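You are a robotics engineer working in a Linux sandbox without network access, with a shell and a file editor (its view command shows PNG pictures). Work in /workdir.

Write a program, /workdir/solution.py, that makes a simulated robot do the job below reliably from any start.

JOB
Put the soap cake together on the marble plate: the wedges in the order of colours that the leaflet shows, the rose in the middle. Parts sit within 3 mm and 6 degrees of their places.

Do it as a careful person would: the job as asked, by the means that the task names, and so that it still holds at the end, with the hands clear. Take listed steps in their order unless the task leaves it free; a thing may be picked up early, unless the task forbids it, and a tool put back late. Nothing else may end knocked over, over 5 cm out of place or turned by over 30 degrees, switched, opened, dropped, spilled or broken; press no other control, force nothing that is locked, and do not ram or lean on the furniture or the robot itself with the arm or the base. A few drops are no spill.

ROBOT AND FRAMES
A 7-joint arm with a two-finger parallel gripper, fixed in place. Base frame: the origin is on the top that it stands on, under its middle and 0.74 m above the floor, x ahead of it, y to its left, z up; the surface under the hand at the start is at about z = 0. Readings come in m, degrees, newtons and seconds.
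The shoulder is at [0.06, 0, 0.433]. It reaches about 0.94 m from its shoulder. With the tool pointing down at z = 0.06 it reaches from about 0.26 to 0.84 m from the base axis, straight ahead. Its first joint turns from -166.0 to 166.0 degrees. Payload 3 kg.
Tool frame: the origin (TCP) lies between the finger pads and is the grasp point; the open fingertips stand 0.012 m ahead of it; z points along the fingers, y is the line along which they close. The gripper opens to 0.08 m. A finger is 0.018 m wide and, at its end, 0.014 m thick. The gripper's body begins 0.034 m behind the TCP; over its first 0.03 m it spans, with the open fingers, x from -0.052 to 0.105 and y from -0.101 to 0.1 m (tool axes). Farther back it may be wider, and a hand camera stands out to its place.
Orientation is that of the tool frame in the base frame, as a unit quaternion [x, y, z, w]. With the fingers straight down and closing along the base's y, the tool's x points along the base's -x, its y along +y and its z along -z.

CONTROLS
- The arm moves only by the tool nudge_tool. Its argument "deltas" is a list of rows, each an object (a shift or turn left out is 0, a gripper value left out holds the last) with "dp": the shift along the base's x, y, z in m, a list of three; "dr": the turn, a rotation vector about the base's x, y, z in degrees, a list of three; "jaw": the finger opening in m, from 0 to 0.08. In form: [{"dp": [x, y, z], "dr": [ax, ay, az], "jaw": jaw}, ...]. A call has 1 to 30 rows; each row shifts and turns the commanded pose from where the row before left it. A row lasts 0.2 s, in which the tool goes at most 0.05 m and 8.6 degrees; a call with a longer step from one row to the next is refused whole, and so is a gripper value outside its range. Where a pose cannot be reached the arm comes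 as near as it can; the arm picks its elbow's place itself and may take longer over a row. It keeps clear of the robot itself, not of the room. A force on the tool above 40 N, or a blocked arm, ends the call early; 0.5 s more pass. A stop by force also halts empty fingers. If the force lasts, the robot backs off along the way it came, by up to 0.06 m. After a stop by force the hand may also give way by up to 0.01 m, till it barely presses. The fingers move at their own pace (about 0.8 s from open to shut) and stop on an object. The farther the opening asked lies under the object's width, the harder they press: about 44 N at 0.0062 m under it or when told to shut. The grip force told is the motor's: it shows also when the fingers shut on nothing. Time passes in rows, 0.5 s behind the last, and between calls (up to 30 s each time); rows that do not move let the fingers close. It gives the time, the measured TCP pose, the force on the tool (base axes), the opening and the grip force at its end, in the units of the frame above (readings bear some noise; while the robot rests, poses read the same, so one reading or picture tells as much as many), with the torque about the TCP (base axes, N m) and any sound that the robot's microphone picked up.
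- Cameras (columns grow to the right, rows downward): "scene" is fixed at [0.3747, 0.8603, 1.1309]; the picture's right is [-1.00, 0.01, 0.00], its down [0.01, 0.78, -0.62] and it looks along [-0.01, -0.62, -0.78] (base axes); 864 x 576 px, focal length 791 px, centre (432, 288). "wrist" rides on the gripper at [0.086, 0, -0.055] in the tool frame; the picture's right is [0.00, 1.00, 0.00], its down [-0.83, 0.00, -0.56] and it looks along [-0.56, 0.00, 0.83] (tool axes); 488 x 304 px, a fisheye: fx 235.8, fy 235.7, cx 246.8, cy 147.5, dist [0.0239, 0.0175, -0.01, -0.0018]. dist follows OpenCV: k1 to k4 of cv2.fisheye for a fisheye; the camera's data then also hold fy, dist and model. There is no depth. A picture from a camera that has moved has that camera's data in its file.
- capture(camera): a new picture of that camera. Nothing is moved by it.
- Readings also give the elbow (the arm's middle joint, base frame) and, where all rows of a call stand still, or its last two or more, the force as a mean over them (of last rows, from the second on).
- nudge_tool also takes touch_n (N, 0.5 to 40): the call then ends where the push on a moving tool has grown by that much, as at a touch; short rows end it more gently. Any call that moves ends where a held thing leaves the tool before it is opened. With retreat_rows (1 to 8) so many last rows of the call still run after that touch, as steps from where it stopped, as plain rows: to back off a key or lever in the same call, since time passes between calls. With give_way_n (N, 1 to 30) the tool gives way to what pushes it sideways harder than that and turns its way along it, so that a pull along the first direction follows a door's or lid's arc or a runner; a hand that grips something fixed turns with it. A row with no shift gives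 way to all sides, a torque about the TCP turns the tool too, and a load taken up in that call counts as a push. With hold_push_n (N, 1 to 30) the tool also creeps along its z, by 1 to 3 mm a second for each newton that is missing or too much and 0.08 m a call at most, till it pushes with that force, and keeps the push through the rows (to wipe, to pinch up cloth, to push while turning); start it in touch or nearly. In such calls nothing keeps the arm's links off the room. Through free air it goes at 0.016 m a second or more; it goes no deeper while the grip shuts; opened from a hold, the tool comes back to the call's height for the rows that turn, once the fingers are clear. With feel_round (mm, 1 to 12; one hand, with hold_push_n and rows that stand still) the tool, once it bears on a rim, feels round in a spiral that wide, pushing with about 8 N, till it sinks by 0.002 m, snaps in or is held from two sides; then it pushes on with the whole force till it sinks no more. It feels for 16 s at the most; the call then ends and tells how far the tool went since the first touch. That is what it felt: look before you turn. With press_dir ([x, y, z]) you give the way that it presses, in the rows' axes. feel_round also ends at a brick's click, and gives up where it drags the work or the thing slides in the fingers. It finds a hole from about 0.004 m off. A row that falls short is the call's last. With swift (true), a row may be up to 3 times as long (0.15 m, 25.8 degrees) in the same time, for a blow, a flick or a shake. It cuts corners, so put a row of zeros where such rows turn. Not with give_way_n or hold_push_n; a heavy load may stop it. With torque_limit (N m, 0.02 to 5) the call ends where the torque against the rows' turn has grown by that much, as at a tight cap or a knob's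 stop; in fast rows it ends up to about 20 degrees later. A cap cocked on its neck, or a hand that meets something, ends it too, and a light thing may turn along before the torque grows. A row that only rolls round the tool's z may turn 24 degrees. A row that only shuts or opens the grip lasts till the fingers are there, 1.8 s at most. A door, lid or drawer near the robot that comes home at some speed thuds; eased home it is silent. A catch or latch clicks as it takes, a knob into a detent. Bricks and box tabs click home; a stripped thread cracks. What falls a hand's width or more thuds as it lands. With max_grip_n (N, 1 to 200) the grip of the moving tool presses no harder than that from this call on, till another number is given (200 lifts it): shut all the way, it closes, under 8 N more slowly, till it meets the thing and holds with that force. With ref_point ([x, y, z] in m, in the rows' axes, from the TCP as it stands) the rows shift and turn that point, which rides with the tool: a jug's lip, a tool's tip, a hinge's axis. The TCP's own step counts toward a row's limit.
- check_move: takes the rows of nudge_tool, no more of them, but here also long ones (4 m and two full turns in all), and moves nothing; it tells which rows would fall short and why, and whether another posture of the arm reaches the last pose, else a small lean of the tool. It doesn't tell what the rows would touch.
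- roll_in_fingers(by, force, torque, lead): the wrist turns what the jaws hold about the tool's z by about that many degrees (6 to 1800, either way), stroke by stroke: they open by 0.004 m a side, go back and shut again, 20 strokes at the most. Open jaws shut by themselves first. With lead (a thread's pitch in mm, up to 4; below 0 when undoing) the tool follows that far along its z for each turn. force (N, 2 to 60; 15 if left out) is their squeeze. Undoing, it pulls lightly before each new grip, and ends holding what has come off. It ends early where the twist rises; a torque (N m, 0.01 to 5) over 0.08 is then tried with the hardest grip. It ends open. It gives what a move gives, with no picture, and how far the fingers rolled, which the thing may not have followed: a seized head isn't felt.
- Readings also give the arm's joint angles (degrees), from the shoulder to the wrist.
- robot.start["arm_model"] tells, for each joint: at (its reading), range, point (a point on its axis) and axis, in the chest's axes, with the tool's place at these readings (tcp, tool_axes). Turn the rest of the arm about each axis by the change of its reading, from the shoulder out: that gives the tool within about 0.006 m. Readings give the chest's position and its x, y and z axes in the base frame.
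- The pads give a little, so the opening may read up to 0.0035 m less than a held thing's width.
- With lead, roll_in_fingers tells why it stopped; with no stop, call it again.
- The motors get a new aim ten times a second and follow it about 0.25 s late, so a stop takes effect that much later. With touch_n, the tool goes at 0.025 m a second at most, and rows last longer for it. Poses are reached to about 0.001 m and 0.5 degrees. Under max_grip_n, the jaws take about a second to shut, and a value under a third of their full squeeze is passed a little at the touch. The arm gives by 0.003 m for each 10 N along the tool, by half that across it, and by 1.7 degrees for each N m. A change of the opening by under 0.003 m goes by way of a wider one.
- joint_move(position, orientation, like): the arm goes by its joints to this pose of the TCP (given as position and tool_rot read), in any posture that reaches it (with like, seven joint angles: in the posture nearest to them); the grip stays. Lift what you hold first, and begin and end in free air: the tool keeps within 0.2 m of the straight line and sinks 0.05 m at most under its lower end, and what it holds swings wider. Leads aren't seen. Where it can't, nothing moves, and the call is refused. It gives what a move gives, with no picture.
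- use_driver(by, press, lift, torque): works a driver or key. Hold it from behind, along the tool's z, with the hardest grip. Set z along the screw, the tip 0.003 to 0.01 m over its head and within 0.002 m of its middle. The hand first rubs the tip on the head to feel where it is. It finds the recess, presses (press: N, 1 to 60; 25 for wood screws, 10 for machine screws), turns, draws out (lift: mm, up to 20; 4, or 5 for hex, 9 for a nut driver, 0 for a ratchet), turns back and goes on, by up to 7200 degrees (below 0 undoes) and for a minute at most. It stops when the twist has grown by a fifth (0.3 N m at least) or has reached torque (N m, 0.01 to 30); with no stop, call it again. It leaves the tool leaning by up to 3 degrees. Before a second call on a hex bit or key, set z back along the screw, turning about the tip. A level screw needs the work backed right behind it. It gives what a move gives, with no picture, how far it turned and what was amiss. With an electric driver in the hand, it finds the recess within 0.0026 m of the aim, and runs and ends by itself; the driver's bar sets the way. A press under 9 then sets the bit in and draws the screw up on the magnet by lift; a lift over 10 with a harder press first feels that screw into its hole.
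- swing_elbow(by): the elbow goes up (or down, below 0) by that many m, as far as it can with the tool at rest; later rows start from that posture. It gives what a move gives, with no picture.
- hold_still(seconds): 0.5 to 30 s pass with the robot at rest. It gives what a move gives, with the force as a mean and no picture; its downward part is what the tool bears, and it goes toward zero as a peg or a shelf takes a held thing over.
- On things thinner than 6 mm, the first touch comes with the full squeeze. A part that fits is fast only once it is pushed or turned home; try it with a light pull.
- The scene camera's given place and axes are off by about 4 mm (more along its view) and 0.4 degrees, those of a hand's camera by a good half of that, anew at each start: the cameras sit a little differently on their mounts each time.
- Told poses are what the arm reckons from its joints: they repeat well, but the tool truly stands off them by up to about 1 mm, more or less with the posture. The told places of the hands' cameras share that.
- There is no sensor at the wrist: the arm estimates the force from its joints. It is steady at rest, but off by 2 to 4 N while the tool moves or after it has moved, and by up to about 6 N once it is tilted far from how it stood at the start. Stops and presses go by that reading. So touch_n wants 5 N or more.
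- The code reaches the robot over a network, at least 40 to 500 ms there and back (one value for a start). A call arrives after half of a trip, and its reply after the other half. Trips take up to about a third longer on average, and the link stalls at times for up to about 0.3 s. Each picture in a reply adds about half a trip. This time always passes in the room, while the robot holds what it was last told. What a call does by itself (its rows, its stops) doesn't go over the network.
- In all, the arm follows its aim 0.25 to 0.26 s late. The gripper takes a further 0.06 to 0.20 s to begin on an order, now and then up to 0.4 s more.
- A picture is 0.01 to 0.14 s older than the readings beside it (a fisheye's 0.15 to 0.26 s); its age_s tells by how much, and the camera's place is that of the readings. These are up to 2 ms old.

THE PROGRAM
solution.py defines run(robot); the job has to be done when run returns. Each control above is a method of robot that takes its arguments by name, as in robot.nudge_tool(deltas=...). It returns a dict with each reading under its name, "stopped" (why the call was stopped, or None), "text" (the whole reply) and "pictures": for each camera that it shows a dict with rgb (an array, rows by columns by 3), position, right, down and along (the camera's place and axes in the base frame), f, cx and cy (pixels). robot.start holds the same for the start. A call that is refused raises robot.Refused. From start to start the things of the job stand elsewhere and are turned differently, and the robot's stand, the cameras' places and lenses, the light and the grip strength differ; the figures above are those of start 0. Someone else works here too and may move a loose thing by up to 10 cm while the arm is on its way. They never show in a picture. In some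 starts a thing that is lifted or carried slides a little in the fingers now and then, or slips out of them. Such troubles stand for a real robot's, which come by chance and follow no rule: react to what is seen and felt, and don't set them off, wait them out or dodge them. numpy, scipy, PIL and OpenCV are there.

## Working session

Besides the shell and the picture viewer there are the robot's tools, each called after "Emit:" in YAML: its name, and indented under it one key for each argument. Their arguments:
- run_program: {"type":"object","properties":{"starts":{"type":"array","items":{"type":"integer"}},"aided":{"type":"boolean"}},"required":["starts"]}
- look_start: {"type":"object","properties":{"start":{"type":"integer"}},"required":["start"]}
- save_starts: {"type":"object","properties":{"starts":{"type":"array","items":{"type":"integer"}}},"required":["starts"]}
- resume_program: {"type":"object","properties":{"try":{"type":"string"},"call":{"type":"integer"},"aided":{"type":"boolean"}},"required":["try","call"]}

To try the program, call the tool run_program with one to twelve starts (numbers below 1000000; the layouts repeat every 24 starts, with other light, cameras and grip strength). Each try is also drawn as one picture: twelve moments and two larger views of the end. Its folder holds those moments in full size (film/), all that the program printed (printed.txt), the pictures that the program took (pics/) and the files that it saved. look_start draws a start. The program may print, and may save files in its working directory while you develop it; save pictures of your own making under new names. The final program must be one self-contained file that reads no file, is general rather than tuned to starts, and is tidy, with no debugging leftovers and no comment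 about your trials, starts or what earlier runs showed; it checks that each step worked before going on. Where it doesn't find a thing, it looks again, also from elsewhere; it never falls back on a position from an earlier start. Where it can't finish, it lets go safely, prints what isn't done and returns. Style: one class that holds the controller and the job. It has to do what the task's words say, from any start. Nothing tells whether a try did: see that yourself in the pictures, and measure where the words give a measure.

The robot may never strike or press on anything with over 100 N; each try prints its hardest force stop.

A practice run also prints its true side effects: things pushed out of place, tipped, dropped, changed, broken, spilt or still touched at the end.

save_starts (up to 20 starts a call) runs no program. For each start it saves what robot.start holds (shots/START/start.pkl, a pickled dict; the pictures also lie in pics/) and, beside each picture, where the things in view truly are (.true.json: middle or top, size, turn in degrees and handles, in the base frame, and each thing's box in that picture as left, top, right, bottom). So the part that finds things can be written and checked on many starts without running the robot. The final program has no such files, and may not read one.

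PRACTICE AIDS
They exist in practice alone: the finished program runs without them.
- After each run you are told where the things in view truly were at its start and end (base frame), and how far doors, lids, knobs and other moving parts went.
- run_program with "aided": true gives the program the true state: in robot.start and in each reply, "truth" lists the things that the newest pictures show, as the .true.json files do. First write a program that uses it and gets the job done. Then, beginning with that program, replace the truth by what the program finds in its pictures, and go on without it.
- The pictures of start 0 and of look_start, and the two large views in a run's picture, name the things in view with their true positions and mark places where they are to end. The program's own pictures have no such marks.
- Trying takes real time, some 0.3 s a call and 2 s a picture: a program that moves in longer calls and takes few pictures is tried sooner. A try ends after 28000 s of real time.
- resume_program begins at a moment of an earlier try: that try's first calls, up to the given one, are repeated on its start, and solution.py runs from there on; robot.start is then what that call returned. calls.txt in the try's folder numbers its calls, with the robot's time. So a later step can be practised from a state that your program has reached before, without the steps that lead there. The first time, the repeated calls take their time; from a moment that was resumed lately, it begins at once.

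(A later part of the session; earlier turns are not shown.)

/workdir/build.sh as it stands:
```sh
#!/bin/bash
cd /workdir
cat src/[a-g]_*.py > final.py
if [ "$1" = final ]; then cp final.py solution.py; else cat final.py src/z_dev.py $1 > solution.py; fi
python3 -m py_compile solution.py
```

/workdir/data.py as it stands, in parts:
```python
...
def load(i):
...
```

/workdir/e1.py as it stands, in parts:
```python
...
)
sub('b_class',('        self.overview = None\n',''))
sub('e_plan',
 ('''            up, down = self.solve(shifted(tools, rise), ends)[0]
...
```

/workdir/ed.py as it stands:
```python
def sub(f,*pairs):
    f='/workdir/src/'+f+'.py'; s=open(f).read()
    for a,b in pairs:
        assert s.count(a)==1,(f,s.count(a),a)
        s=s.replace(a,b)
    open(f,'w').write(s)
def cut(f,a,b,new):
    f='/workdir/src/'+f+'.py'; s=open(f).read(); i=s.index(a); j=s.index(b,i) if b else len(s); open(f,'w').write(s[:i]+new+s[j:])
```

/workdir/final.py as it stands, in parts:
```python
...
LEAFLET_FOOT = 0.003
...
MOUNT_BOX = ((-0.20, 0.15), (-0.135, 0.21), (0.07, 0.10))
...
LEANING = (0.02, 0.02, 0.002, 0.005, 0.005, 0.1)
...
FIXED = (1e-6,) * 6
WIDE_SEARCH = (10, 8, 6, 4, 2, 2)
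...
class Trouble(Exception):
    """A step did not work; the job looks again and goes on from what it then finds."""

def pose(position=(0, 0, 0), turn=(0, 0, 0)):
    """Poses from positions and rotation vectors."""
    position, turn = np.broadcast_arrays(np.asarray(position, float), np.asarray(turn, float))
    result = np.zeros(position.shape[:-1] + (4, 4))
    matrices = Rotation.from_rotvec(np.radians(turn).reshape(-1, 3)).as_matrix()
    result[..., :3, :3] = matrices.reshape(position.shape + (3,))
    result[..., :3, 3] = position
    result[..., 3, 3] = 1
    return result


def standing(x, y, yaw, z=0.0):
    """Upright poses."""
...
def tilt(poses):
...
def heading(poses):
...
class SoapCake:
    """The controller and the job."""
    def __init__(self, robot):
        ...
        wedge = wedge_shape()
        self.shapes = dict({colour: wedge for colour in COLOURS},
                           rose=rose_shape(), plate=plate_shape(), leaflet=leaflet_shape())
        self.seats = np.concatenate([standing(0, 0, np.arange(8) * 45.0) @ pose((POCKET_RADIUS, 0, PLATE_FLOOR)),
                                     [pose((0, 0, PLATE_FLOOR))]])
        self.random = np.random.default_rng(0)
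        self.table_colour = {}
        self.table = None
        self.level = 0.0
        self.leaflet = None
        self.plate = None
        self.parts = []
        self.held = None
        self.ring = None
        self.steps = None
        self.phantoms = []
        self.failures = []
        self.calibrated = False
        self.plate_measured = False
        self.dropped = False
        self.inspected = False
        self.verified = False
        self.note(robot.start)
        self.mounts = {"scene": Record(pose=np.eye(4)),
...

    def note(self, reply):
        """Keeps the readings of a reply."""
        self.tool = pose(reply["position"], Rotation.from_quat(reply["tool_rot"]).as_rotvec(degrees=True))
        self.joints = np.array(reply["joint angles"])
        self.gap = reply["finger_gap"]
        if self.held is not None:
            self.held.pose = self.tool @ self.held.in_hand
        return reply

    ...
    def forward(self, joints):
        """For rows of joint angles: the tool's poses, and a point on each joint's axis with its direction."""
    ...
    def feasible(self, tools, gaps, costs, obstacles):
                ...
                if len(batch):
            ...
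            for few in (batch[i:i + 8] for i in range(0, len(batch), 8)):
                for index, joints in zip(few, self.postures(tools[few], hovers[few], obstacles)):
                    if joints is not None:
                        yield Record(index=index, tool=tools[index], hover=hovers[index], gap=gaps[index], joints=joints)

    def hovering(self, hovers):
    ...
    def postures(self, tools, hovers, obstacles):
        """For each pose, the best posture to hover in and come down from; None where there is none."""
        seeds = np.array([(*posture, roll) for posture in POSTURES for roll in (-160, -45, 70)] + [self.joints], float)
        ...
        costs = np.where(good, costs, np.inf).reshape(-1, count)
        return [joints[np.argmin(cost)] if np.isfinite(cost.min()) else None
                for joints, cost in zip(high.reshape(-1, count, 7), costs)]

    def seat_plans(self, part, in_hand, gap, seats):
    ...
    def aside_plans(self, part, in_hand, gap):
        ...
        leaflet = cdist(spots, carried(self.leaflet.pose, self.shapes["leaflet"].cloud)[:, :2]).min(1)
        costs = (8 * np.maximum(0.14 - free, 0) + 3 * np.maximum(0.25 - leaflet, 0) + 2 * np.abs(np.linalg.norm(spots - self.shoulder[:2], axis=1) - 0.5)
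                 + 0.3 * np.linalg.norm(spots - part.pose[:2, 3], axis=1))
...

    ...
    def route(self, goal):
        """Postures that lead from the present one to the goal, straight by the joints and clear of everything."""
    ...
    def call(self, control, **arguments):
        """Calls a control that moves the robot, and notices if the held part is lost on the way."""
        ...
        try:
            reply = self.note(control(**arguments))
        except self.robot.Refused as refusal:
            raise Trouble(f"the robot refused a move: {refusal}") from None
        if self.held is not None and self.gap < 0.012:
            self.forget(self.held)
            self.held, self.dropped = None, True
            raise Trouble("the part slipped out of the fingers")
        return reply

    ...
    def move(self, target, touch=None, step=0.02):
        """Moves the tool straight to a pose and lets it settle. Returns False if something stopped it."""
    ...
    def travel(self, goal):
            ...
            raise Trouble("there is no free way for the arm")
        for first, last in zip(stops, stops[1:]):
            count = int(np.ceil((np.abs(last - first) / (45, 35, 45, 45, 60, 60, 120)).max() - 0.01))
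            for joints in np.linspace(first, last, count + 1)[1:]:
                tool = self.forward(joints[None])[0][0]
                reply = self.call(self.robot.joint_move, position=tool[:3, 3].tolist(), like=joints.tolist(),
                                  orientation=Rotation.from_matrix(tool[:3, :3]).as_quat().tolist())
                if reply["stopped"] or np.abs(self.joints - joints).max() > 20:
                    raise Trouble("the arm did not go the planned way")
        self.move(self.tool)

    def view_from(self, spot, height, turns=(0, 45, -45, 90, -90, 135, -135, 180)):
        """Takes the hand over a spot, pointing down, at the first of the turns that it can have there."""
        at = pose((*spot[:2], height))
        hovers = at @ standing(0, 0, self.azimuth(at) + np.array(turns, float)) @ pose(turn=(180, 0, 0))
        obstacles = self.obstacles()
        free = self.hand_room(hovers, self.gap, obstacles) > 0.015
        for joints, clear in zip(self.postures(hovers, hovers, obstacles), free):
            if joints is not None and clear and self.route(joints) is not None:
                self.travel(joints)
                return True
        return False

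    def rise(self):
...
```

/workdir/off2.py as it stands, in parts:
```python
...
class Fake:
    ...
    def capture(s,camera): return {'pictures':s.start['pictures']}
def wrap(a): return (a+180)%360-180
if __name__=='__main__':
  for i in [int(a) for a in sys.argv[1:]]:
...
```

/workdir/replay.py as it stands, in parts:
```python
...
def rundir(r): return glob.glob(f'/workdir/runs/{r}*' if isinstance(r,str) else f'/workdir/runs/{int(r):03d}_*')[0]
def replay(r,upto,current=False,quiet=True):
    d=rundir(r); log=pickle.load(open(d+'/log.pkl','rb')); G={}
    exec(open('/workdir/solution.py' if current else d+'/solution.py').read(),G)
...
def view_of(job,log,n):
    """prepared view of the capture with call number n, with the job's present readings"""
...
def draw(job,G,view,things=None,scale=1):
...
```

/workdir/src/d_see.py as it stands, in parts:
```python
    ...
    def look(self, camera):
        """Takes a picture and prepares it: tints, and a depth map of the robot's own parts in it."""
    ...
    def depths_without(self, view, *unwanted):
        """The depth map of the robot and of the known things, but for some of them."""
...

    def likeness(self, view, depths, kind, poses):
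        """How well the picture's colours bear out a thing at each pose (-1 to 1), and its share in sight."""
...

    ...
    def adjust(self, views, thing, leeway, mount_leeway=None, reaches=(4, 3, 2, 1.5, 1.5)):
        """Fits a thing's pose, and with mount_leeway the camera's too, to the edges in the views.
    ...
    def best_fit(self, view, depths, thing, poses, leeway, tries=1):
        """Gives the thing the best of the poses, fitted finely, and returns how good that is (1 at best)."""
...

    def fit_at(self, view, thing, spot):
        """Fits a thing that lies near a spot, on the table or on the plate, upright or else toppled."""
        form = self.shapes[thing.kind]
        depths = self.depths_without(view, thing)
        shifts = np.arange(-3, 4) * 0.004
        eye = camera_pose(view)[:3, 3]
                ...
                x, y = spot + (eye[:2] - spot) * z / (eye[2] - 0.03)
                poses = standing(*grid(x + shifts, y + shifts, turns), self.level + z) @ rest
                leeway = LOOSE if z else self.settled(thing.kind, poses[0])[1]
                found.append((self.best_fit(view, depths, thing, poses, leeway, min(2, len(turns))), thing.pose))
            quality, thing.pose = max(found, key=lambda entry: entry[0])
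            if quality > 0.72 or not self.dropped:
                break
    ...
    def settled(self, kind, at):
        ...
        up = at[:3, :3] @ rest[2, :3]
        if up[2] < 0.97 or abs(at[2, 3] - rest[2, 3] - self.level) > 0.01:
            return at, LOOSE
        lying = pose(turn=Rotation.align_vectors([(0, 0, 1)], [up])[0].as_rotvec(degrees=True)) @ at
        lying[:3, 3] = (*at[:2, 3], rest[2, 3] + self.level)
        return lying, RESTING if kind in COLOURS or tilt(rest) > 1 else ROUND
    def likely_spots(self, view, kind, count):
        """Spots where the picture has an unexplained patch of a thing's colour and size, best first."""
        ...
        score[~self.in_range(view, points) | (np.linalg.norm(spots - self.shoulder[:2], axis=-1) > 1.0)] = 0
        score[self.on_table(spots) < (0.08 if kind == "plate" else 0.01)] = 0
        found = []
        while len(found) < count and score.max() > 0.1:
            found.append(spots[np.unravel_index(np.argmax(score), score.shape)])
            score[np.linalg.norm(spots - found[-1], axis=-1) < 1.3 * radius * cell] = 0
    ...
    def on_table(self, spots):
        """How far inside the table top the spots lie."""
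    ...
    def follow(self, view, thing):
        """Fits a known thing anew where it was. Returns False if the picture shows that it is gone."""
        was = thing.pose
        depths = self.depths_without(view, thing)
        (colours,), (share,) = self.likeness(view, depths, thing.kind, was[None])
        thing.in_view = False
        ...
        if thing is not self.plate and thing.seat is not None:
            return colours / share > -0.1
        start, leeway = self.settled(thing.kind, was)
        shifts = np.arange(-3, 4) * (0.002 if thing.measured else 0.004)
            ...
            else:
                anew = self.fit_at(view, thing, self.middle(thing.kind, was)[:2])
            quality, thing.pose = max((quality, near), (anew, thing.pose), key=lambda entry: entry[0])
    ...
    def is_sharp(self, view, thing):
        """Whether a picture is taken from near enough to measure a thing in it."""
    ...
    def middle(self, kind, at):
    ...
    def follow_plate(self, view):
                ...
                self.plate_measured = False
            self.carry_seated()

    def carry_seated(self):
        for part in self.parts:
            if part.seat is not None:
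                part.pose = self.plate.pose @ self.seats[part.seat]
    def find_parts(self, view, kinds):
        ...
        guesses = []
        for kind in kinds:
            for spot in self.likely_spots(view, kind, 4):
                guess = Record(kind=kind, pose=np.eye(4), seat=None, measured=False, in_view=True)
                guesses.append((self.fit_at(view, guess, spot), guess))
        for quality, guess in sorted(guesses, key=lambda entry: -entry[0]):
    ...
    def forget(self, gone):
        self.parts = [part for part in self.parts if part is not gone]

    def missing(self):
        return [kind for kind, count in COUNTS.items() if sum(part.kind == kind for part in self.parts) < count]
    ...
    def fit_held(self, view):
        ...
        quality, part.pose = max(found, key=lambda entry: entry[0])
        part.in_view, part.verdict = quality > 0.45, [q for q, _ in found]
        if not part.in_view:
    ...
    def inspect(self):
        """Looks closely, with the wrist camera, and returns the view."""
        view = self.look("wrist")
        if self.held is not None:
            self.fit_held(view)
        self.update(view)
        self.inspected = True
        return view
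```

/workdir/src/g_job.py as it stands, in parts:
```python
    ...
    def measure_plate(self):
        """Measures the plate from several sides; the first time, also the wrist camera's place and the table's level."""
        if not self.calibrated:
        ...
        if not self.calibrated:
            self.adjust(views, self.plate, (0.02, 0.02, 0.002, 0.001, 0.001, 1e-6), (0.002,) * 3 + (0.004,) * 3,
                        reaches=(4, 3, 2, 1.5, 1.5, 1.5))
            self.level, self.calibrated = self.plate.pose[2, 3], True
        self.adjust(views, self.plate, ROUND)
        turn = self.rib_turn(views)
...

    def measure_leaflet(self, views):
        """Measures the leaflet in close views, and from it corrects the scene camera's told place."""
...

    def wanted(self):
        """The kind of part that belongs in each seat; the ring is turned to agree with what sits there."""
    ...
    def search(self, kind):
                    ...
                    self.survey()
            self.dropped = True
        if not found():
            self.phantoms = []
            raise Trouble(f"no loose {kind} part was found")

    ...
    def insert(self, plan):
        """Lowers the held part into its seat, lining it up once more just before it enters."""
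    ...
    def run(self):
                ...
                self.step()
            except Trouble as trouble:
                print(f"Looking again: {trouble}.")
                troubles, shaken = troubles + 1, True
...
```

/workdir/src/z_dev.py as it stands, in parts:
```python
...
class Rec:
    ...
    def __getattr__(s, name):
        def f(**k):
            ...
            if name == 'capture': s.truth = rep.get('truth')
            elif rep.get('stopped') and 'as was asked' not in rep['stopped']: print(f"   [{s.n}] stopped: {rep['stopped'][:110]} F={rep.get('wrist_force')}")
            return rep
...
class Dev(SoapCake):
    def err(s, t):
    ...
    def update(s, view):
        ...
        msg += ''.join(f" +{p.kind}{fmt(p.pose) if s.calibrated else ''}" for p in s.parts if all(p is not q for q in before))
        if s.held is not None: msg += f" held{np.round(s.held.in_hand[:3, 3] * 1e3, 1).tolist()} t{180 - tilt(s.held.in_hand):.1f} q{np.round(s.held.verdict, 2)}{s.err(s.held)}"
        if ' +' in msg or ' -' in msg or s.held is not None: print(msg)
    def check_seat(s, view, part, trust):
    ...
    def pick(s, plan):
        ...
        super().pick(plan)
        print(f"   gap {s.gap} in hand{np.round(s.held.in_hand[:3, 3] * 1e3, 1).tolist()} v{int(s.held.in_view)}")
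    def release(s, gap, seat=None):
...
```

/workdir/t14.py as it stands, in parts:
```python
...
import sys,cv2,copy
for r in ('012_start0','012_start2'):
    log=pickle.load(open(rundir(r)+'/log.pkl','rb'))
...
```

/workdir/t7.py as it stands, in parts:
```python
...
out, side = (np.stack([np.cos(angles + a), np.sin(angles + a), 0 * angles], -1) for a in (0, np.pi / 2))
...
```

View /workdir/runs/014_start5/film.png

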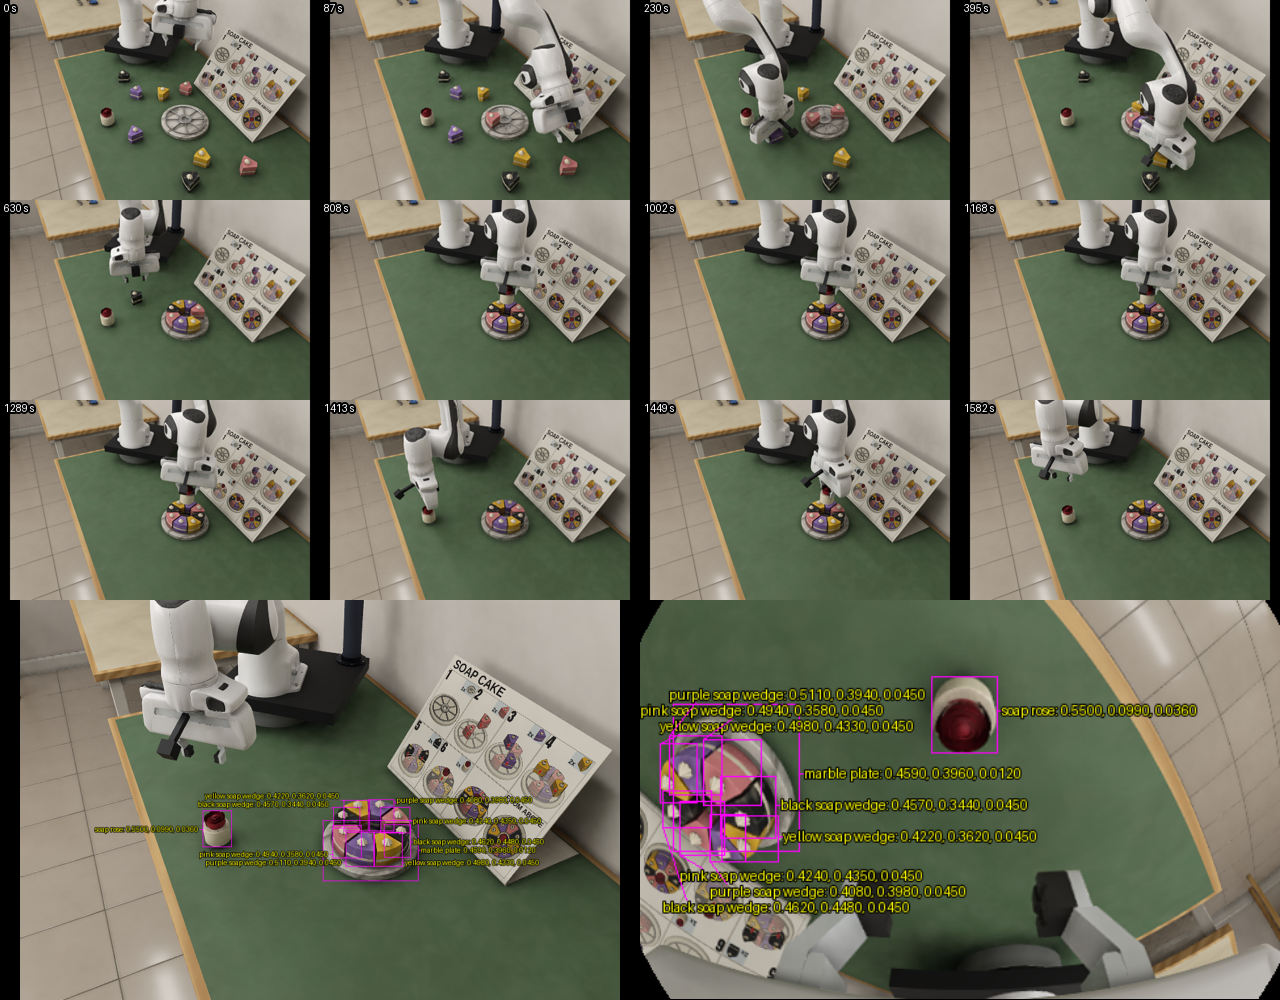

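```bash
cd /workdir && cat > t15.py <<'E'
from replay import *
import cv2
r='014_start5'
log=pickle.load(open(rundir(r)+'/log.pkl','rb'))
def show(a,b,kind=None):
    for n in range(a,b):
        nm,k,rep=log[n]
        if isinstance(rep,str): print(n,nm,rep,np.round(k.get('like')).tolist()); continue
        kk={x:(y if x!='deltas' else (len(y),np.round(np.sum([d.get('dp',[0,0,0]) for d in y],0),4).tolist(),y[0].get('jaw'))) for x,y in k.items() if x not in('like','orientation','position')}
        T=rep.get('truth'); T=T['things'] if isinstance(T,dict) else T
        p=rep.get('position')
        bl=[(x['centre'],x['yaw'],x['tilt']) for x in (T or []) if p and kind in x['name'] and np.hypot(*np.subtract(x['centre'],p)[:2])<.1]
        print(n,nm,kk,p,rep.get('finger_gap'),rep.get('wrist_force'),bl,np.round(rep.get('joint angles',[])).astype(int).tolist() if nm=='joint_move' else '')
if __name__=='__main__':
    show(42,52,'pink'); show(106,119,'purple'); show(250,260,'black'); show(360,367,'rose')
    log=pickle.load(open(rundir('014_start0')+'/log.pkl','rb')); show(119,152,'purple')
E
python3 t15.py | cut -c1-220
```

```text
42 capture {'camera': 'wrist'} None None None [] 
43 nudge_tool {'deltas': (1, [0, 0, 0], 0.0299488887394336), 'max_grip_n': 15.0} [0.5955, 0.629, 0.1536] 0.0297 [-1.2, -1.2, -1.1] [([0.613, 0.656, 0.029], -89.0, 0)] 
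44 nudge_tool {'deltas': (4, [-0.004, -0.0039, 0.0004], None)} [0.5919, 0.6251, 0.153] 0.0297 [-2.1, -1.4, -0.5] [([0.613, 0.656, 0.029], -89.0, 0)] 
45 nudge_tool {'deltas': (6, [0.0127, 0.0137, -0.0513], None), 'touch_n': 10.0} [0.6033, 0.6384, 0.1024] 0.0297 [-1.1, -2.1, -0.4] [([0.613, 0.656, 0.029], -89.0, 0)] 
46 capture {'camera': 'wrist'} None None None [] 
47 nudge_tool {'deltas': (6, [0.012, 0.0117, -0.0434], None), 'touch_n': 10.0} [0.6161, 0.6511, 0.0593] 0.0297 [-3.3, -2.2, -1.3] [([0.614, 0.656, 0.029], -89.0, 0)] 
48 nudge_tool {'deltas': (1, [0, 0, 0], 0.0), 'max_grip_n': 15.0} [0.6163, 0.6506, 0.0592] 0.0 [-2.5, -1.0, 3.1] [([0.608, 0.65, 0.029], -88.0, 0)] 
49 nudge_tool {'deltas': (4, [0.0, 0.0, 0.0], None)} [0.6163, 0.6507, 0.0592] 0.0 [-2.4, -1.0, 3.6] [([0.608, 0.65, 0.029], -88.0, 0)] 
50 nudge_tool {'deltas': (1, [0, 0, 0], 0.0299488887394336), 'max_grip_n': 15.0} [0.6164, 0.6509, 0.0592] 0.0297 [-2.6, -1.9, 2.2] [([0.608, 0.65, 0.029], -88.0, 0)] 
51 nudge_tool {'deltas': (7, [-0.0179, -0.0186, 0.0708], None)} [0.5975, 0.633, 0.1292] 0.03 [-2.3, -0.5, -0.3] [([0.607, 0.649, 0.029], -88.0, 0)] 
106 capture {'camera': 'wrist'} None None None [] 
107 nudge_tool {'deltas': (1, [0, 0, 0], 0.05993703703703705), 'max_grip_n': 15.0} [0.6153, 0.2505, 0.1242] 0.0597 [-2.0, -0.8, -0.9] [([0.61, 0.239, 0.029], 162.0, 0)] 
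108 nudge_tool {'deltas': (4, [-0.0056, -0.0121, 0.0], None)} [0.6092, 0.2386, 0.1241] 0.0597 [-2.2, -1.2, -2.9] [([0.61, 0.239, 0.029], 162.0, 0)] 
109 nudge_tool {'deltas': (6, [0.0005, -0.0001, -0.0521], None), 'touch_n': 10.0} [0.61, 0.2388, 0.0717] 0.0597 [-1.6, -1.5, 1.3] [([0.61, 0.239, 0.029], 162.0, 0)] 
110 capture {'camera': 'wrist'} None None None [] 
111 nudge_tool {'deltas': (6, [-0.0003, -0.0003, -0.0425], None), 'touch_n': 10.0} [0.6094, 0.238, 0.0295] 0.0597 [-2.4, -1.9, 0.1] [([0.61, 0.239, 0.029], 162.0, 0)] 
112 nudge_tool {'deltas': (1, [0, 0, 0], 0.0), 'max_grip_n': 15.0} [0.6093, 0.2381, 0.0294] 0.0477 [-2.5, -1.7, 0.6] [([0.609, 0.239, 0.029], 162.0, 0)] 
113 nudge_tool {'deltas': (4, [0.0, 0.0, 0.0], None)} [0.6093, 0.2381, 0.0294] 0.0477 [-2.3, -1.9, 0.7] [([0.609, 0.239, 0.029], 162.0, 0)] 
114 capture {'camera': 'wrist'} None None None [] 
115 nudge_tool {'deltas': (8, [-0.0001, -0.0, 0.095], None)} [0.6091, 0.2383, 0.1241] 0.0477 [-0.3, -1.6, -0.4] [([0.609, 0.239, 0.124], 162.0, 0)] 
116 joint_move {} [0.4091, 0.3984, 0.142] 0.0477 [-1.4, -1.7, -1.6] [([0.409, 0.399, 0.141], 178.0, 0)] [5, 37, 39, 127, -48, 31, -186]
117 nudge_tool {'deltas': (4, [0.0, 0.0, 0.0], None)} [0.4097, 0.3975, 0.1417] 0.0477 [-2.6, -1.7, 0.2] [([0.409, 0.398, 0.141], 177.0, 0)] 
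118 capture {'camera': 'wrist'} None None None [] 
250 capture {'camera': 'wrist'} None None None [] 
251 nudge_tool {'deltas': (1, [0, 0, 0], 0.05993703703703705), 'max_grip_n': 15.0} [0.7099, 0.4723, 0.1271] 0.0597 [-2.8, -1.5, -2.1] [([0.727, 0.488, 0.029], -48.0, 0)] 
252 nudge_tool {'deltas': (4, [0.0003, 0.0003, -0.0002], None)} [0.7108, 0.4724, 0.127] 0.0597 [-3.6, -1.1, -0.5] [([0.727, 0.488, 0.029], -48.0, 0)] 
253 nudge_tool {'deltas': (6, [0.0098, 0.0096, -0.0523], None), 'touch_n': 10.0} [0.7205, 0.4821, 0.0754] 0.0597 [-3.3, -2.6, -1.0] [([0.727, 0.488, 0.029], -48.0, 0)] 
254 capture {'camera': 'wrist'} None None None [] 
255 nudge_tool {'deltas': (6, [0.0086, 0.0076, -0.0435], None), 'touch_n': 10.0} [0.729, 0.4894, 0.0315] 0.0597 [-1.2, 0.1, -1.2] [([0.727, 0.488, 0.029], -48.0, 0)] 
256 nudge_tool {'deltas': (1, [0, 0, 0], 0.0), 'max_grip_n': 15.0} [0.729, 0.4894, 0.0315] 0.048 [-0.7, -0.3, -1.5] [([0.727, 0.488, 0.029], -48.0, 0)] 
257 nudge_tool {'deltas': (4, [0.0, 0.0, 0.0], None)} [0.729, 0.4894, 0.0315] 0.048 [-0.7, -0.1, -1.7] [([0.727, 0.488, 0.029], -48.0, 0)] 
258 capture {'camera': 'wrist'} None None None [] 
259 nudge_tool {'deltas': (8, [-0.0189, -0.0174, 0.095], None)} [0.7105, 0.4718, 0.1259] 0.0081 [-0.9, -1.2, -0.7] [([0.719, 0.481, 0.029], -50.0, 0)] 
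360 nudge_tool {'deltas': (6, [-0.0003, -0.0001, -0.0526], None), 'touch_n': 10.0} [0.5501, 0.0989, 0.1026] 0.0528 [-1.3, -2.4, -0.3] [([0.549, 0.099, 0.036], 132.0, 0)] 
361 capture {'camera': 'wrist'} None None None [] 
362 nudge_tool {'deltas': (6, [-0.0005, 0.0003, -0.0427], None), 'touch_n': 10.0} [0.5494, 0.0993, 0.0601] 0.0528 [-1.6, -2.0, -1.3] [([0.549, 0.099, 0.036], 132.0, 0)] 
363 nudge_tool {'deltas': (1, [0, 0, 0], 0.0), 'max_grip_n': 15.0} [0.5493, 0.0992, 0.06] 0.039 [-0.8, -0.4, -0.2] [([0.549, 0.099, 0.036], 132.0, 0)] 
364 nudge_tool {'deltas': (4, [0.0, 0.0, 0.0], None)} [0.5493, 0.0992, 0.06] 0.039 [-0.7, -0.3, -0.2] [([0.549, 0.099, 0.036], 132.0, 0)] 
365 capture {'camera': 'wrist'} None None None [] 
366 nudge_tool {'deltas': (8, [0.0002, 0.0002, 0.095], None)} [0.5488, 0.0997, 0.1555] 0.0 [-0.9, -1.9, -1.5] [([0.548, 0.101, 0.036], 135.0, 0)] 
119 nudge_tool {'deltas': (1, [0, 0, 0], 0.05589999999999999), 'max_grip_n': 15.0} [0.3445, 0.0165, 0.0501] 0.0559 [0.7, -1.5, 0.0] [([0.344, 0.017, 0.045], -180.0, 0)] 
120 nudge_tool {'deltas': (8, [-0.0003, -0.0, 0.095], None)} [0.3445, 0.017, 0.1445] 0.0559 [-0.5, -1.6, 0.1] [([0.344, 0.017, 0.045], -180.0, 0)] 
121 capture {'camera': 'wrist'} None None None [] 
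122 capture {'camera': 'scene'} None None None [] 
123 joint_move {} [0.3208, -0.074, 0.1239] 0.0559 [0.7, -0.2, 0.7] [([0.344, 0.017, 0.045], -180.0, 0)] [-5, 12, -9, 163, 20, 25, 26]
124 joint_move {} [0.2061, -0.1879, 0.132] 0.0559 [0.5, 0.6, 1.4] [([0.168, -0.177, 0.029], 58.0, 0)] [-39, 16, -7, 157, -9, 47, -5]
125 nudge_tool {'deltas': (4, [0.0, 0.0, 0.0], None)} [0.2065, -0.1877, 0.1319] 0.0559 [0.6, 0.8, 1.2] [([0.168, -0.177, 0.029], 58.0, 0)] 
126 capture {'camera': 'wrist'} None None None [] 
127 joint_move {} [0.2875, -0.1978, 0.1255] 0.0559 [-0.9, -0.5, 1.7] [] [-53, 14, 8, 159, 40, 28, -33]
128 joint_move {} [0.2563, -0.2344, 0.1344] 0.0559 [-0.3, -1.8, 0.4] [] [-60, 13, 17, 161, 90, 10, -62]
129 joint_move {} [0.1731, -0.171, 0.1553] 0.0559 [0.0, -1.6, 1.2] [([0.168, -0.177, 0.029], 58.0, 0)] [-78, 11, 37, 163, 138, -10, -89]
130 nudge_tool {'deltas': (4, [0.0, 0.0, 0.0], None)} [0.1733, -0.1712, 0.1549] 0.0559 [-0.2, -1.3, 1.1] [([0.168, -0.177, 0.029], 58.0, 0)] 
131 capture {'camera': 'wrist'} None None None [] 
132 joint_move {} [0.1816, -0.2971, 0.157] 0.0559 [-0.9, -0.4, 0.4] [] [-79, 14, 30, 161, 84, -13, -113]
133 joint_move {} [0.2486, -0.3669, 0.1671] 0.0559 [-0.4, -1.8, 1.8] [] [-68, 16, 14, 160, 33, -14, -137]
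134 joint_move {} [0.311, -0.3439, 0.1645] 0.0559 [1.0, -1.5, 1.2] [] [-60, 18, -3, 158, -30, -16, -152]
135 joint_move {} [0.2955, -0.2567, 0.1482] 0.0559 [0.2, -2.4, 0.9] [] [-56, 19, -12, 157, -81, -17, -177]
136 joint_move {} [0.1744, -0.1826, 0.1393] 0.0559 [-0.1, -1.4, 1.5] [([0.168, -0.177, 0.029], 58.0, 0)] [-50, 22, -25, 155, -136, -20, -198]
137 nudge_tool {'deltas': (4, [0.0, 0.0, 0.0], None)} [0.1743, -0.1824, 0.1392] 0.0559 [0.2, -1.8, 1.0] [([0.168, -0.177, 0.029], 58.0, 0)] 
138 capture {'camera': 'wrist'} None None None [] 
139 nudge_tool {'deltas': (1, [0, 0, 0], 0.06183231930941653), 'max_grip_n': 15.0} [0.1743, -0.1824, 0.1391] 0.0619 [0.4, -1.9, 1.0] [([0.168, -0.177, 0.029], 58.0, 0)] 
140 nudge_tool {'deltas': (5, [-0.0023, -0.0087, -0.0081], None)} [0.1718, -0.1912, 0.1307] 0.0619 [0.4, -0.7, 1.2] [([0.168, -0.177, 0.029], 58.0, 0)] 
141 nudge_tool {'deltas': (6, [0.0018, 0.0092, -0.052], None), 'touch_n': 10.0} [0.1737, -0.1816, 0.0788] 0.0619 [-0.5, -1.6, 2.1] [([0.168, -0.177, 0.029], 58.0, 0)] 
142 capture {'camera': 'wrist'} None None None [] 
143 nudge_tool {'deltas': (6, [0.0012, 0.007, -0.0428], None), 'touch_n': 10.0} [0.1749, -0.1749, 0.0363] 0.0619 [0.8, 0.0, 1.9] [([0.168, -0.177, 0.029], 58.0, 0)] 
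144 nudge_tool {'deltas': (1, [0, 0, 0], 0.0), 'max_grip_n': 15.0} [0.1748, -0.1748, 0.0362] 0.05 [0.8, -1.0, 1.6] [([0.167, -0.177, 0.029], 58.0, 0)] 
145 nudge_tool {'deltas': (4, [0.0, 0.0, 0.0], None)} [0.1748, -0.1748, 0.0362] 0.05 [0.8, -0.8, 1.7] [([0.167, -0.177, 0.029], 58.0, 0)] 
146 capture {'camera': 'wrist'} None None None [] 
147 nudge_tool {'deltas': (8, [-0.0023, -0.0167, 0.095], None)} [0.1725, -0.1914, 0.1311] 0.05 [1.0, 0.1, 0.6] [([0.165, -0.193, 0.124], 58.0, 0)] 
148 joint_move {} [0.173, -0.2056, 0.1757] 0.05 [0.2, -1.3, -0.5] [([0.165, -0.208, 0.169], 57.0, 5)] [-66, 19, -8, 146, -159, -29, -173]
149 joint_move {} [0.2658, -0.3316, 0.157] 0.05 [0.7, -0.5, 0.3] [([0.26, -0.328, 0.149], -1.0, 13)] [-99, 26, 19, 144, -113, -12, -171]
150 joint_move it found no way there; nothing moved [-136.0, 32.0, 48.0, 142.0, -61.0, 7.0, -177.0]
151 capture {'camera': 'scene'} None None None [] 
```

```bash
cd /workdir && cat > t16.py <<'E'
from replay import *
import cv2,json,glob
zs=set()
for f in glob.glob('shots/*/pics/000_scene.true.json'):
    zs|={x['centre'][2] for x in json.load(open(f))['things'] if 'wedge' in x['name']}
print(zs)
ims=[]
for n in (114,118):
    job,G,log=replay('014_start5',n)
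    v=view_of(job,log,n)
    p=job.held
    ims.append(draw(job,G,v,[p],3)[300:860,420:1060] if n==118 else None)
    if n==118:
        ims[0]=cv2.resize(log[114][2]['pictures']['wrist']['rgb'][...,::-1],None,fx=3,fy=3,interpolation=cv2.INTER_CUBIC)[300:860,420:1060]
cv2.imwrite('v/a.png',np.hstack(ims))
E
time python3 t16.py
```

```text
{0.029}
real	1m4.974s
user	1m5.474s
sys	0m3.718s
```

View /workdir/v/a.png

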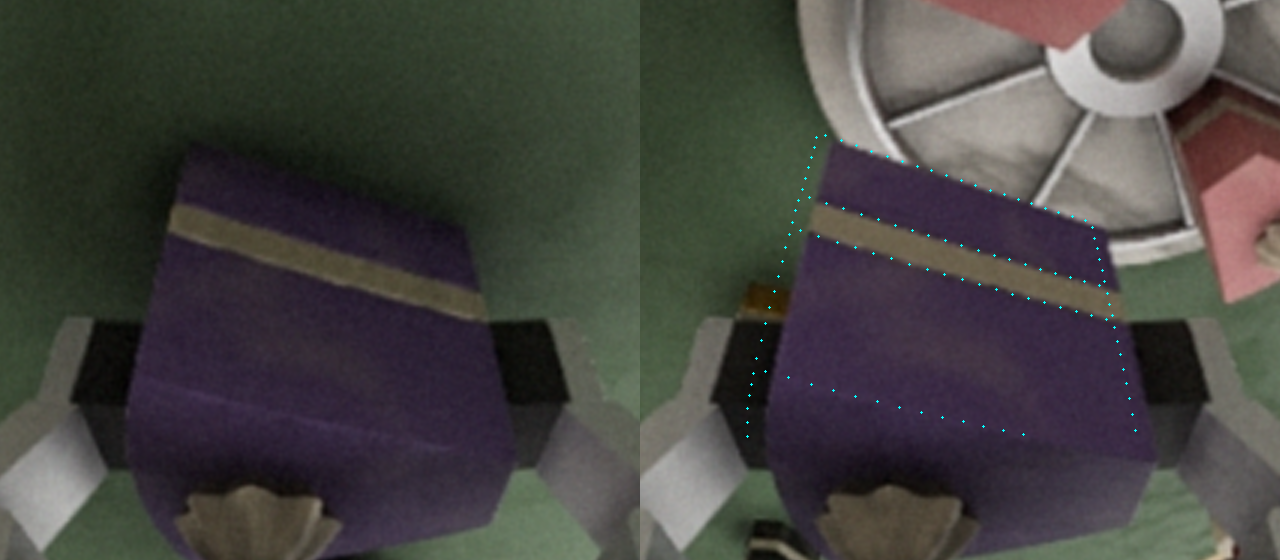

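```bash
cd /workdir && python3 - <<'E'
import pickle,numpy as np
log=pickle.load(open('runs/014_start0/log.pkl','rb'))
k=log[150][1]; print(k, log[149][2]['joint angles'])
open('solution.py','w').write(open('final.py').read()+f'''
import numpy as np
MODEL={log[0][2]['arm_model']!r}
def run(robot):
    st=dict(robot.start); st['arm_model']=MODEL; st['pictures']={{'wrist':dict(position=[0,0,0],right=[1,0,0],down=[0,1,0],along=[0,0,1])}}
    class R: start=st
    j=SoapCake(R); j.robot=robot
    a=j.joints.copy(); b=np.array({k['like']!r})
    def go(q,like=True):
        t=j.forward(q[None])[0][0]
        try:
            r=j.note(robot.joint_move(position=t[:3,3].tolist(),orientation=Rotation.from_matrix(t[:3,:3]).as_quat().tolist(),**({{'like':q.tolist()}} if like else {{}})))
            print('ok',q.round().tolist(),j.joints.round().tolist(),r['position'],r['stopped']); return True
        except robot.Refused as e: print('refused',q.round().tolist(),t[:3,3].round(3),e); return False
    if not go(b):
        for s in np.linspace(0,1,7)[1:]: go(a+s*(b-a))
        robot.capture(camera='scene')
''')
E
```

```text
{'position': [0.20542717306544117, -0.468360186016481, 0.18730826057244054], 'like': [-136.02998481001703, 32.1236449078439, 48.46080899343429, 142.32808373409563, -60.72209514185923, 7.404595723403915, -177.01038374473143], 'orientation': [0.9313752427184012, -0.31883498041766467, 0.16703811875525254, 0.05461391211049425]} [-99.3, 25.5, 19.0, 143.6, -112.9, -11.7, -171.3]
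```

Emit:
resume_program:
  try: "014_start0"
  call: 148

```text
start 0: the program ran to its end; ended at 275 s after 8 calls; force stops 0; side effects: cake wedge is still touched; picture: runs/015_start0/film.png
truly, at the start (base frame, m): marble plate middle [0.397, 0.016, 0.012], turned -135.0 degrees; pink soap wedge middle [0.181, 0.058, 0.029], turned 64.0 degrees; purple soap wedge middle [0.57, 0.097, 0.029], turned -139.0 degrees; yellow soap wedge middle [0.292, 0.192, 0.029], turned 123.0 degrees; black soap wedge middle [0.676, 0.275, 0.029], turned -78.0 degrees; pink soap wedge middle [0.478, 0.152, 0.029], turned 134.0 degrees; purple soap wedge middle [0.168, -0.177, 0.029], turned 58.0 degrees; yellow soap wedge middle [0.768, 0.063, 0.029], turned -96.0 degrees; black soap wedge middle [0.271, -0.226, 0.029], turned 153.0 degrees; soap rose middle [0.43, 0.297, 0.036], turned 18.0 degrees; soap cake leaflet middle [0.555, -0.139, 0.133], turned -133.0 degrees
truly, at the end (base frame, m): marble plate middle [0.397, 0.016, 0.012], turned -135.0 degrees; pink soap wedge middle [0.435, -0.02, 0.045], turned -44.0 degrees; purple soap wedge middle [0.344, 0.017, 0.045], turned -180.0 degrees; yellow soap wedge middle [0.292, 0.192, 0.029], turned 123.0 degrees; black soap wedge middle [0.676, 0.275, 0.029], turned -78.0 degrees; pink soap wedge middle [0.36, 0.053, 0.045], turned 136.0 degrees; purple soap wedge middle [0.207, -0.46, 0.18], turned -60.0 degrees; yellow soap wedge middle [0.768, 0.063, 0.029], turned -96.0 degrees; black soap wedge middle [0.271, -0.226, 0.029], turned 153.0 degrees; soap rose middle [0.43, 0.297, 0.036], turned 18.0 degrees
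refused [-136.0, 32.0, 48.0, 142.0, -61.0, 7.0, -177.0] [ 0.205 -0.468  0.187] it found no way there; nothing moved
ok [-77.0, 21.0, 1.0, 146.0, -143.0, -23.0, -174.0] [-74.0, 21.0, -2.0, 146.0, -141.0, -24.0, -175.0] [0.2199, -0.2346, 0.1613] None
ok [-89.0, 24.0, 10.0, 145.0, -126.0, -17.0, -174.0] [-88.0, 24.0, 10.0, 145.0, -126.0, -18.0, -175.0] [0.2519, -0.2788, 0.1546] None
ok [-101.0, 26.0, 20.0, 144.0, -110.0, -11.0, -175.0] [-101.0, 26.0, 21.0, 144.0, -113.0, -11.0, -172.0] [0.2651, -0.3315, 0.1556] None
ok [-113.0, 28.0, 29.0, 144.0, -94.0, -5.0, -176.0] [-108.0, 27.0, 25.0, 143.0, -94.0, -7.0, -174.0] [0.2599, -0.3848, 0.1618] None
ok [-124.0, 30.0, 39.0, 143.0, -77.0, 1.0, -176.0] [-123.0, 29.0, 38.0, 143.0, -75.0, 1.0, -178.0] [0.2374, -0.432, 0.1729] None
ok [-136.0, 32.0, 48.0, 142.0, -61.0, 7.0, -177.0] [-136.0, 32.0, 49.0, 142.0, -60.0, 8.0, -178.0] [0.2046, -0.4686, 0.1878] None
```

```bash
cd /workdir && python3 - <<'E'
from ed import *
sub('b_class',('        self.level = 0.0\n','        self.overview = None\n'),('        self.dropped = False\n',''),
 ('        self.phantoms = []\n','        self.lost = set()\n        self.phantoms = []\n'))
sub('d_see',
 ('''    def fit_at(self, view, thing, spot):
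        """Fits a thing that lies near a spot, on the table or on the plate, upright or else toppled."""
        form = self.shapes[thing.kind]
        depths = self.depths_without(view, thing)
''','''    def fit_at(self, view, thing, spot, may_lie=False):
        """Fits a thing near a spot, on the table or on the plate: upright, or else toppled if it may lie."""
        form = self.shapes[thing.kind]
        depths = self.depths_before(view, thing)
'''),
 ('turns), self.level + z) @ rest','turns), z) @ rest'),
 ('''                found.append((self.best_fit(view, depths, thing, poses, leeway, min(2, len(turns))), thing.pose))
''','''                quality = self.best_fit(view, depths, thing, poses, leeway, min(2, len(turns)))
                found.append((quality - (0 if upright else 0.05), thing.pose))
'''),
 ('quality > 0.72 or not self.dropped','quality > 0.72 or not may_lie'),
 (' - rest[2, 3] - self.level) > 0.01',' - rest[2, 3]) > 0.01'),
 ('rest[2, 3] + self.level)','rest[2, 3])'),
 ('''    def likeness(self, view, depths, kind, poses):''','''    def depths_before(self, view, thing):
        """The depth map of what may hide a thing's colours. The plate's are all but the table's: no part hides them."""
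        return self.depths_without(view, thing, *(self.parts if thing.kind == "plate" else ()))

    def likeness(self, view, depths, kind, poses):'''),
 ('''        score[self.on_table(spots) < (0.08 if kind == "plate" else 0.01)] = 0
''','''        score[self.on_table(spots) < (0.08 if kind == "plate" else 0.01)] = 0
        low, high = np.transpose(MOUNT_BOX[:2])
        score[((spots > low) & (spots < high)).all(-1)] = 0
'''),
 ('''        was = thing.pose
        depths = self.depths_without(view, thing)
        (colours,), (share,) = self.likeness(view, depths, thing.kind, was[None])''','''        was = thing.pose
        depths = self.depths_before(view, thing)
        (colours,), (share,) = self.likeness(view, depths, thing.kind, was[None])'''),
 ('            return colours / share > -0.1\n','            return colours / share > -0.5 or not self.is_sharp(view, thing)\n'),
 ('anew = self.fit_at(view, thing, self.middle(thing.kind, was)[:2])','anew = self.fit_at(view, thing, self.middle(thing.kind, was)[:2], view.close or tilt(was) > 20)'),
 ('''            self.carry_seated()

    def carry_seated''','''            self.carry_seated()
            if self.plate.in_view and not view.close:
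                self.overview = view

    def carry_seated'''),
 ('''        for kind in kinds:
            for spot in self.likely_spots(view, kind, 4):''','''        for kind in kinds:
            may_lie = kind in self.lost and kind in self.missing()
            for spot in self.likely_spots(view, kind, 4):'''),
 ('guesses.append((self.fit_at(view, guess, spot), guess))','guesses.append((self.fit_at(view, guess, spot, may_lie), guess))'),
 ('''        self.parts = [part for part in self.parts if part is not gone]
''','''        self.parts = [part for part in self.parts if part is not gone]
        self.lost.add(gone.kind)
'''),
)
sub('f_move',
 ('''        try:
            reply = self.note(control(**arguments))
        except self.robot.Refused as refusal:
            raise Trouble(f"the robot refused a move: {refusal}") from None
        if self.held is not None and self.gap < 0.012:
            self.forget(self.held)
            self.held, self.dropped = None, True
''','''        reply = self.note(control(**arguments))
        if self.held is not None and (self.gap < 0.012 or "left the tool" in (reply["stopped"] or "")):
            self.forget(self.held)
            self.held = None
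'''))
cut('f_move','''        for first, last in zip(stops, stops[1:]):''','    def view_from','''        for first, last in zip(stops, stops[1:]):
            count = int(np.ceil((np.abs(last - first) / (45, 35, 45, 45, 60, 60, 120)).max() - 0.01))
            for joints in np.linspace(first, last, count + 1)[1:]:
                self.take_posture(joints)
        self.move(self.tool)

    def take_posture(self, joints, splits=2):
        """Goes to a posture by the joints; a step that the robot refuses is split into smaller ones."""
        tool = self.forward(joints[None])[0][0]
        try:
            reply = self.call(self.robot.joint_move, position=tool[:3, 3].tolist(), like=joints.tolist(),
                              orientation=Rotation.from_matrix(tool[:3, :3]).as_quat().tolist())
        except self.robot.Refused:
            if not splits:
                raise Trouble("the robot found no way to a posture") from None
            for between in np.linspace(self.joints, joints, 4)[1:]:
                self.take_posture(between, splits - 1)
            return
        if reply["stopped"] or np.abs(self.joints - joints).max() > 20:
            raise Trouble("the arm did not go the planned way")

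''')
sub('g_job',
 ('''            self.adjust(views, self.plate, (0.02, 0.02, 0.002, 0.001, 0.001, 1e-6), (0.002,) * 3 + (0.004,) * 3,
                        reaches=(4, 3, 2, 1.5, 1.5, 1.5))
            self.level, self.calibrated = self.plate.pose[2, 3], True
''','''            self.calibrate(views)
'''),
 ('''; the first time, also the wrist camera's place and the table's level."""''',''', and with it the leaflet beside it."""'''),
 ('''            self.dropped = True
''','''            self.lost.add(kind)
'''),
 ('''        view = self.look("wrist")
        part.seat = None
        self.follow(view, part)
        part.in_hand, part.for_seat = np.linalg.inv(self.tool) @ part.pose, plan.for_seat
''','''        part.in_hand, part.for_seat, part.seat = np.linalg.inv(self.tool) @ part.pose, plan.for_seat, None
        part.in_hand[1, 3] = (np.linalg.inv(plan.tool) @ planned)[1, 3]
'''),
 ('''            except Trouble as trouble:
                print(f"Looking''','''            except (Trouble, self.robot.Refused) as trouble:
                print(f"Looking'''),
 ('''        except Trouble as trouble:
            print(f"The hand''','''        except (Trouble, self.robot.Refused) as trouble:
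            print(f"The hand'''),
)
cut('g_job','    def measure_leaflet','    def wanted(','''    def calibrate(self, views):
        """Corrects the cameras' told places: the wrist camera's by close views of the plate, then the scene's."""
        self.plate.pose = standing(*self.plate.pose[:2, 3], heading(self.plate.pose))
        self.adjust(views, self.plate, (0.02, 0.02, 0.0002, 0.001, 0.001, 1e-6), (0.003,) * 3 + (0.004,) * 3,
                    reaches=(5, 4, 3, 2, 1.5, 1.5, 1.5))
        if self.adjust([self.overview], self.plate, FIXED, (0.01, 0.01) + FIXED[2:], WIDE_SEARCH) < 0.3:
            self.mounts["scene"].pose = np.eye(4)
        self.leaflet.pose = standing(*self.leaflet.pose[:2, 3], heading(self.leaflet.pose), LEAFLET_FOOT)
        self.adjust([self.leaflet.view], self.leaflet, LEANING[:2] + FIXED[:3] + LEANING[5:], reaches=WIDE_SEARCH)
        self.calibrated = True

    def measure_leaflet(self, views):
        """Measures in close views how near to the plate the leaflet stands."""
        leaflet = self.leaflet
        stood = standing(*leaflet.pose[:2, 3], heading(leaflet.pose), LEAFLET_FOOT)
        found = [(0.6, stood)]
        for shift in (0, -0.01, 0.01):
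            leaflet.pose = stood @ pose((0, shift, 0))
            found.append((self.adjust(views, leaflet, LEANING, reaches=WIDE_SEARCH), leaflet.pose))
        support, leaflet.pose = max(found, key=lambda entry: entry[0])
        leaflet.measured = support > 0.6

''')
sub('e_plan',
 ('''                for index, joints in zip(few, self.postures(tools[few], hovers[few], obstacles)):
                    if joints is not None:
                        yield Record(index=index, tool=tools[index], hover=hovers[index], gap=gaps[index], joints=joints)
''','''                postures, strains = self.postures(tools[few], hovers[few], obstacles)
                for i in np.argsort(costs[few] + strains / 500)[:np.isfinite(strains).sum()]:
                    index = few[i]
                    yield Record(index=index, tool=tools[index], hover=hovers[index], gap=gaps[index], joints=postures[i])
'''),
 ('''"""For each pose, the best posture to hover in and come down from; None where there is none."""''',
  '''"""For each pose, the best posture to hover in and come down from, and its strain (infinite if there is none)."""'''),
 ('''        return [joints[np.argmin(cost)] if np.isfinite(cost.min()) else None
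                for joints, cost in zip(high.reshape(-1, count, 7), costs)]
''','''        return high.reshape(-1, count, 7)[np.arange(len(tools)), costs.argmin(1)], costs.min(1)
'''),
 ('8 * np.maximum(0.14 - free, 0) + 3 * np.maximum(0.25 - leaflet, 0)','8 * np.maximum(0.10 - free, 0) + 3 * np.maximum(0.2 - leaflet, 0)'),
)
sub('f_move',('''        for joints, clear in zip(self.postures(hovers, hovers, obstacles), free):
            if joints is not None and clear and self.route(joints) is not None:''','''        for joints, strain, clear in zip(*self.postures(hovers, hovers, obstacles), free):
            if np.isfinite(strain) and clear and self.route(joints) is not None:'''))
sub('z_dev',("q{np.round(s.held.verdict, 2)}","q{np.round(getattr(s.held, 'fits', []), 2)}"),("if ' +' in msg or ' -' in msg or s.held is not None: print(msg)","if ' +' in msg or ' -' in msg or s.held is not None and view.close: print(msg)"),
 (" v{int(s.held.in_view)}",""))
sub('d_see',("part.in_view, part.verdict = quality > 0.45","part.in_view, part.fits = quality > 0.45"))
E
grep -n "level\b\|dropped" src/[b-z]*.py; ./build.sh && python3 - <<'E'
import sys; sys.path.insert(0,'/workdir')
from replay import *
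for r,n in (('014_start5',17),('014_start0',16),('012_start2',17)):
    job,G,log=replay(r,n+3,current=True,quiet=False)
    job.robot.truth=log[0][2]['truth']
    sc=job.overview; out=[]
    for p in job.parts+[job.plate]:
        p.measured=False; job.follow(sc,p)
        if p.in_view: e=eval(job.err(p).split('err')[1].split(']')[0]+']'); out.append(round(float(np.hypot(*e[:2])),1))
    print(out, job.mounts['wrist'].pose[:3,3].round(4))
E
```

```text
   [2] scene 2.5s +pink +yellow +pink +purple +yellow +purple +rose +black +black
PLATE [17] (0.4598,0.3967,-0.0000 h42.4 t0.1) err[0.9, 0.7, -0.0] -0.6d T0 leaflet True (array([ 7.8,  2.9, -0.2]), -0.3)
Looking again: the arm did not go the planned way.
DIVERGED at 19 nudge_tool capture
[1.9, 2.2, 2.3, 1.9, 1.9, 0.1, 1.7, 2.6, 1.6, 0.6] [ 0.0853  0.0001 -0.0576]
   [2] scene 2.6s +purple +pink +purple +yellow +pink +yellow +rose +black +black
PLATE [16] (0.3973,0.0166,-0.0000 h-134.7 t0.1) err[0.3, 0.6, -0.0] 0.3d T0 leaflet True (array([-1.9,  0.2,  2.8]), 0.3)
PICK [19] pink (0.4784,0.1523,0.0001 h133.8 t0.0) err[0.3, 0.3, 0.1] -0.2d T0 tilt 0 seat=True open 0.060 q=[24, 22, -3, 146, 5, 11, -27]
[1.0, 2.7, 1.7, 2.1, 1.3, 1.9, 2.8, 1.4, 1.8, 1.0] [ 0.0862 -0.0012 -0.0532]
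   [2] scene 2.2s +yellow +purple +pink +yellow +purple +pink +rose +black +black
PLATE [17] (0.5464,0.2382,-0.0000 h14.0 t0.1) err[-0.6, -0.8, -0.0] -0.0d T0 leaflet True (array([-6.4,  1.4,  2. ]), -0.3)
[1.6, 2.4, 1.2, 2.1, 2.2, 2.1, 2.1, 1.6, 1.6, 1.1] [ 0.0842 -0.001  -0.0559]
```

```bash
cd /workdir && echo 'MOST_STEPS, MOST_TROUBLES = 30, 5' >> src/z_dev.py && ./build.sh
```

```text
(no output)
```

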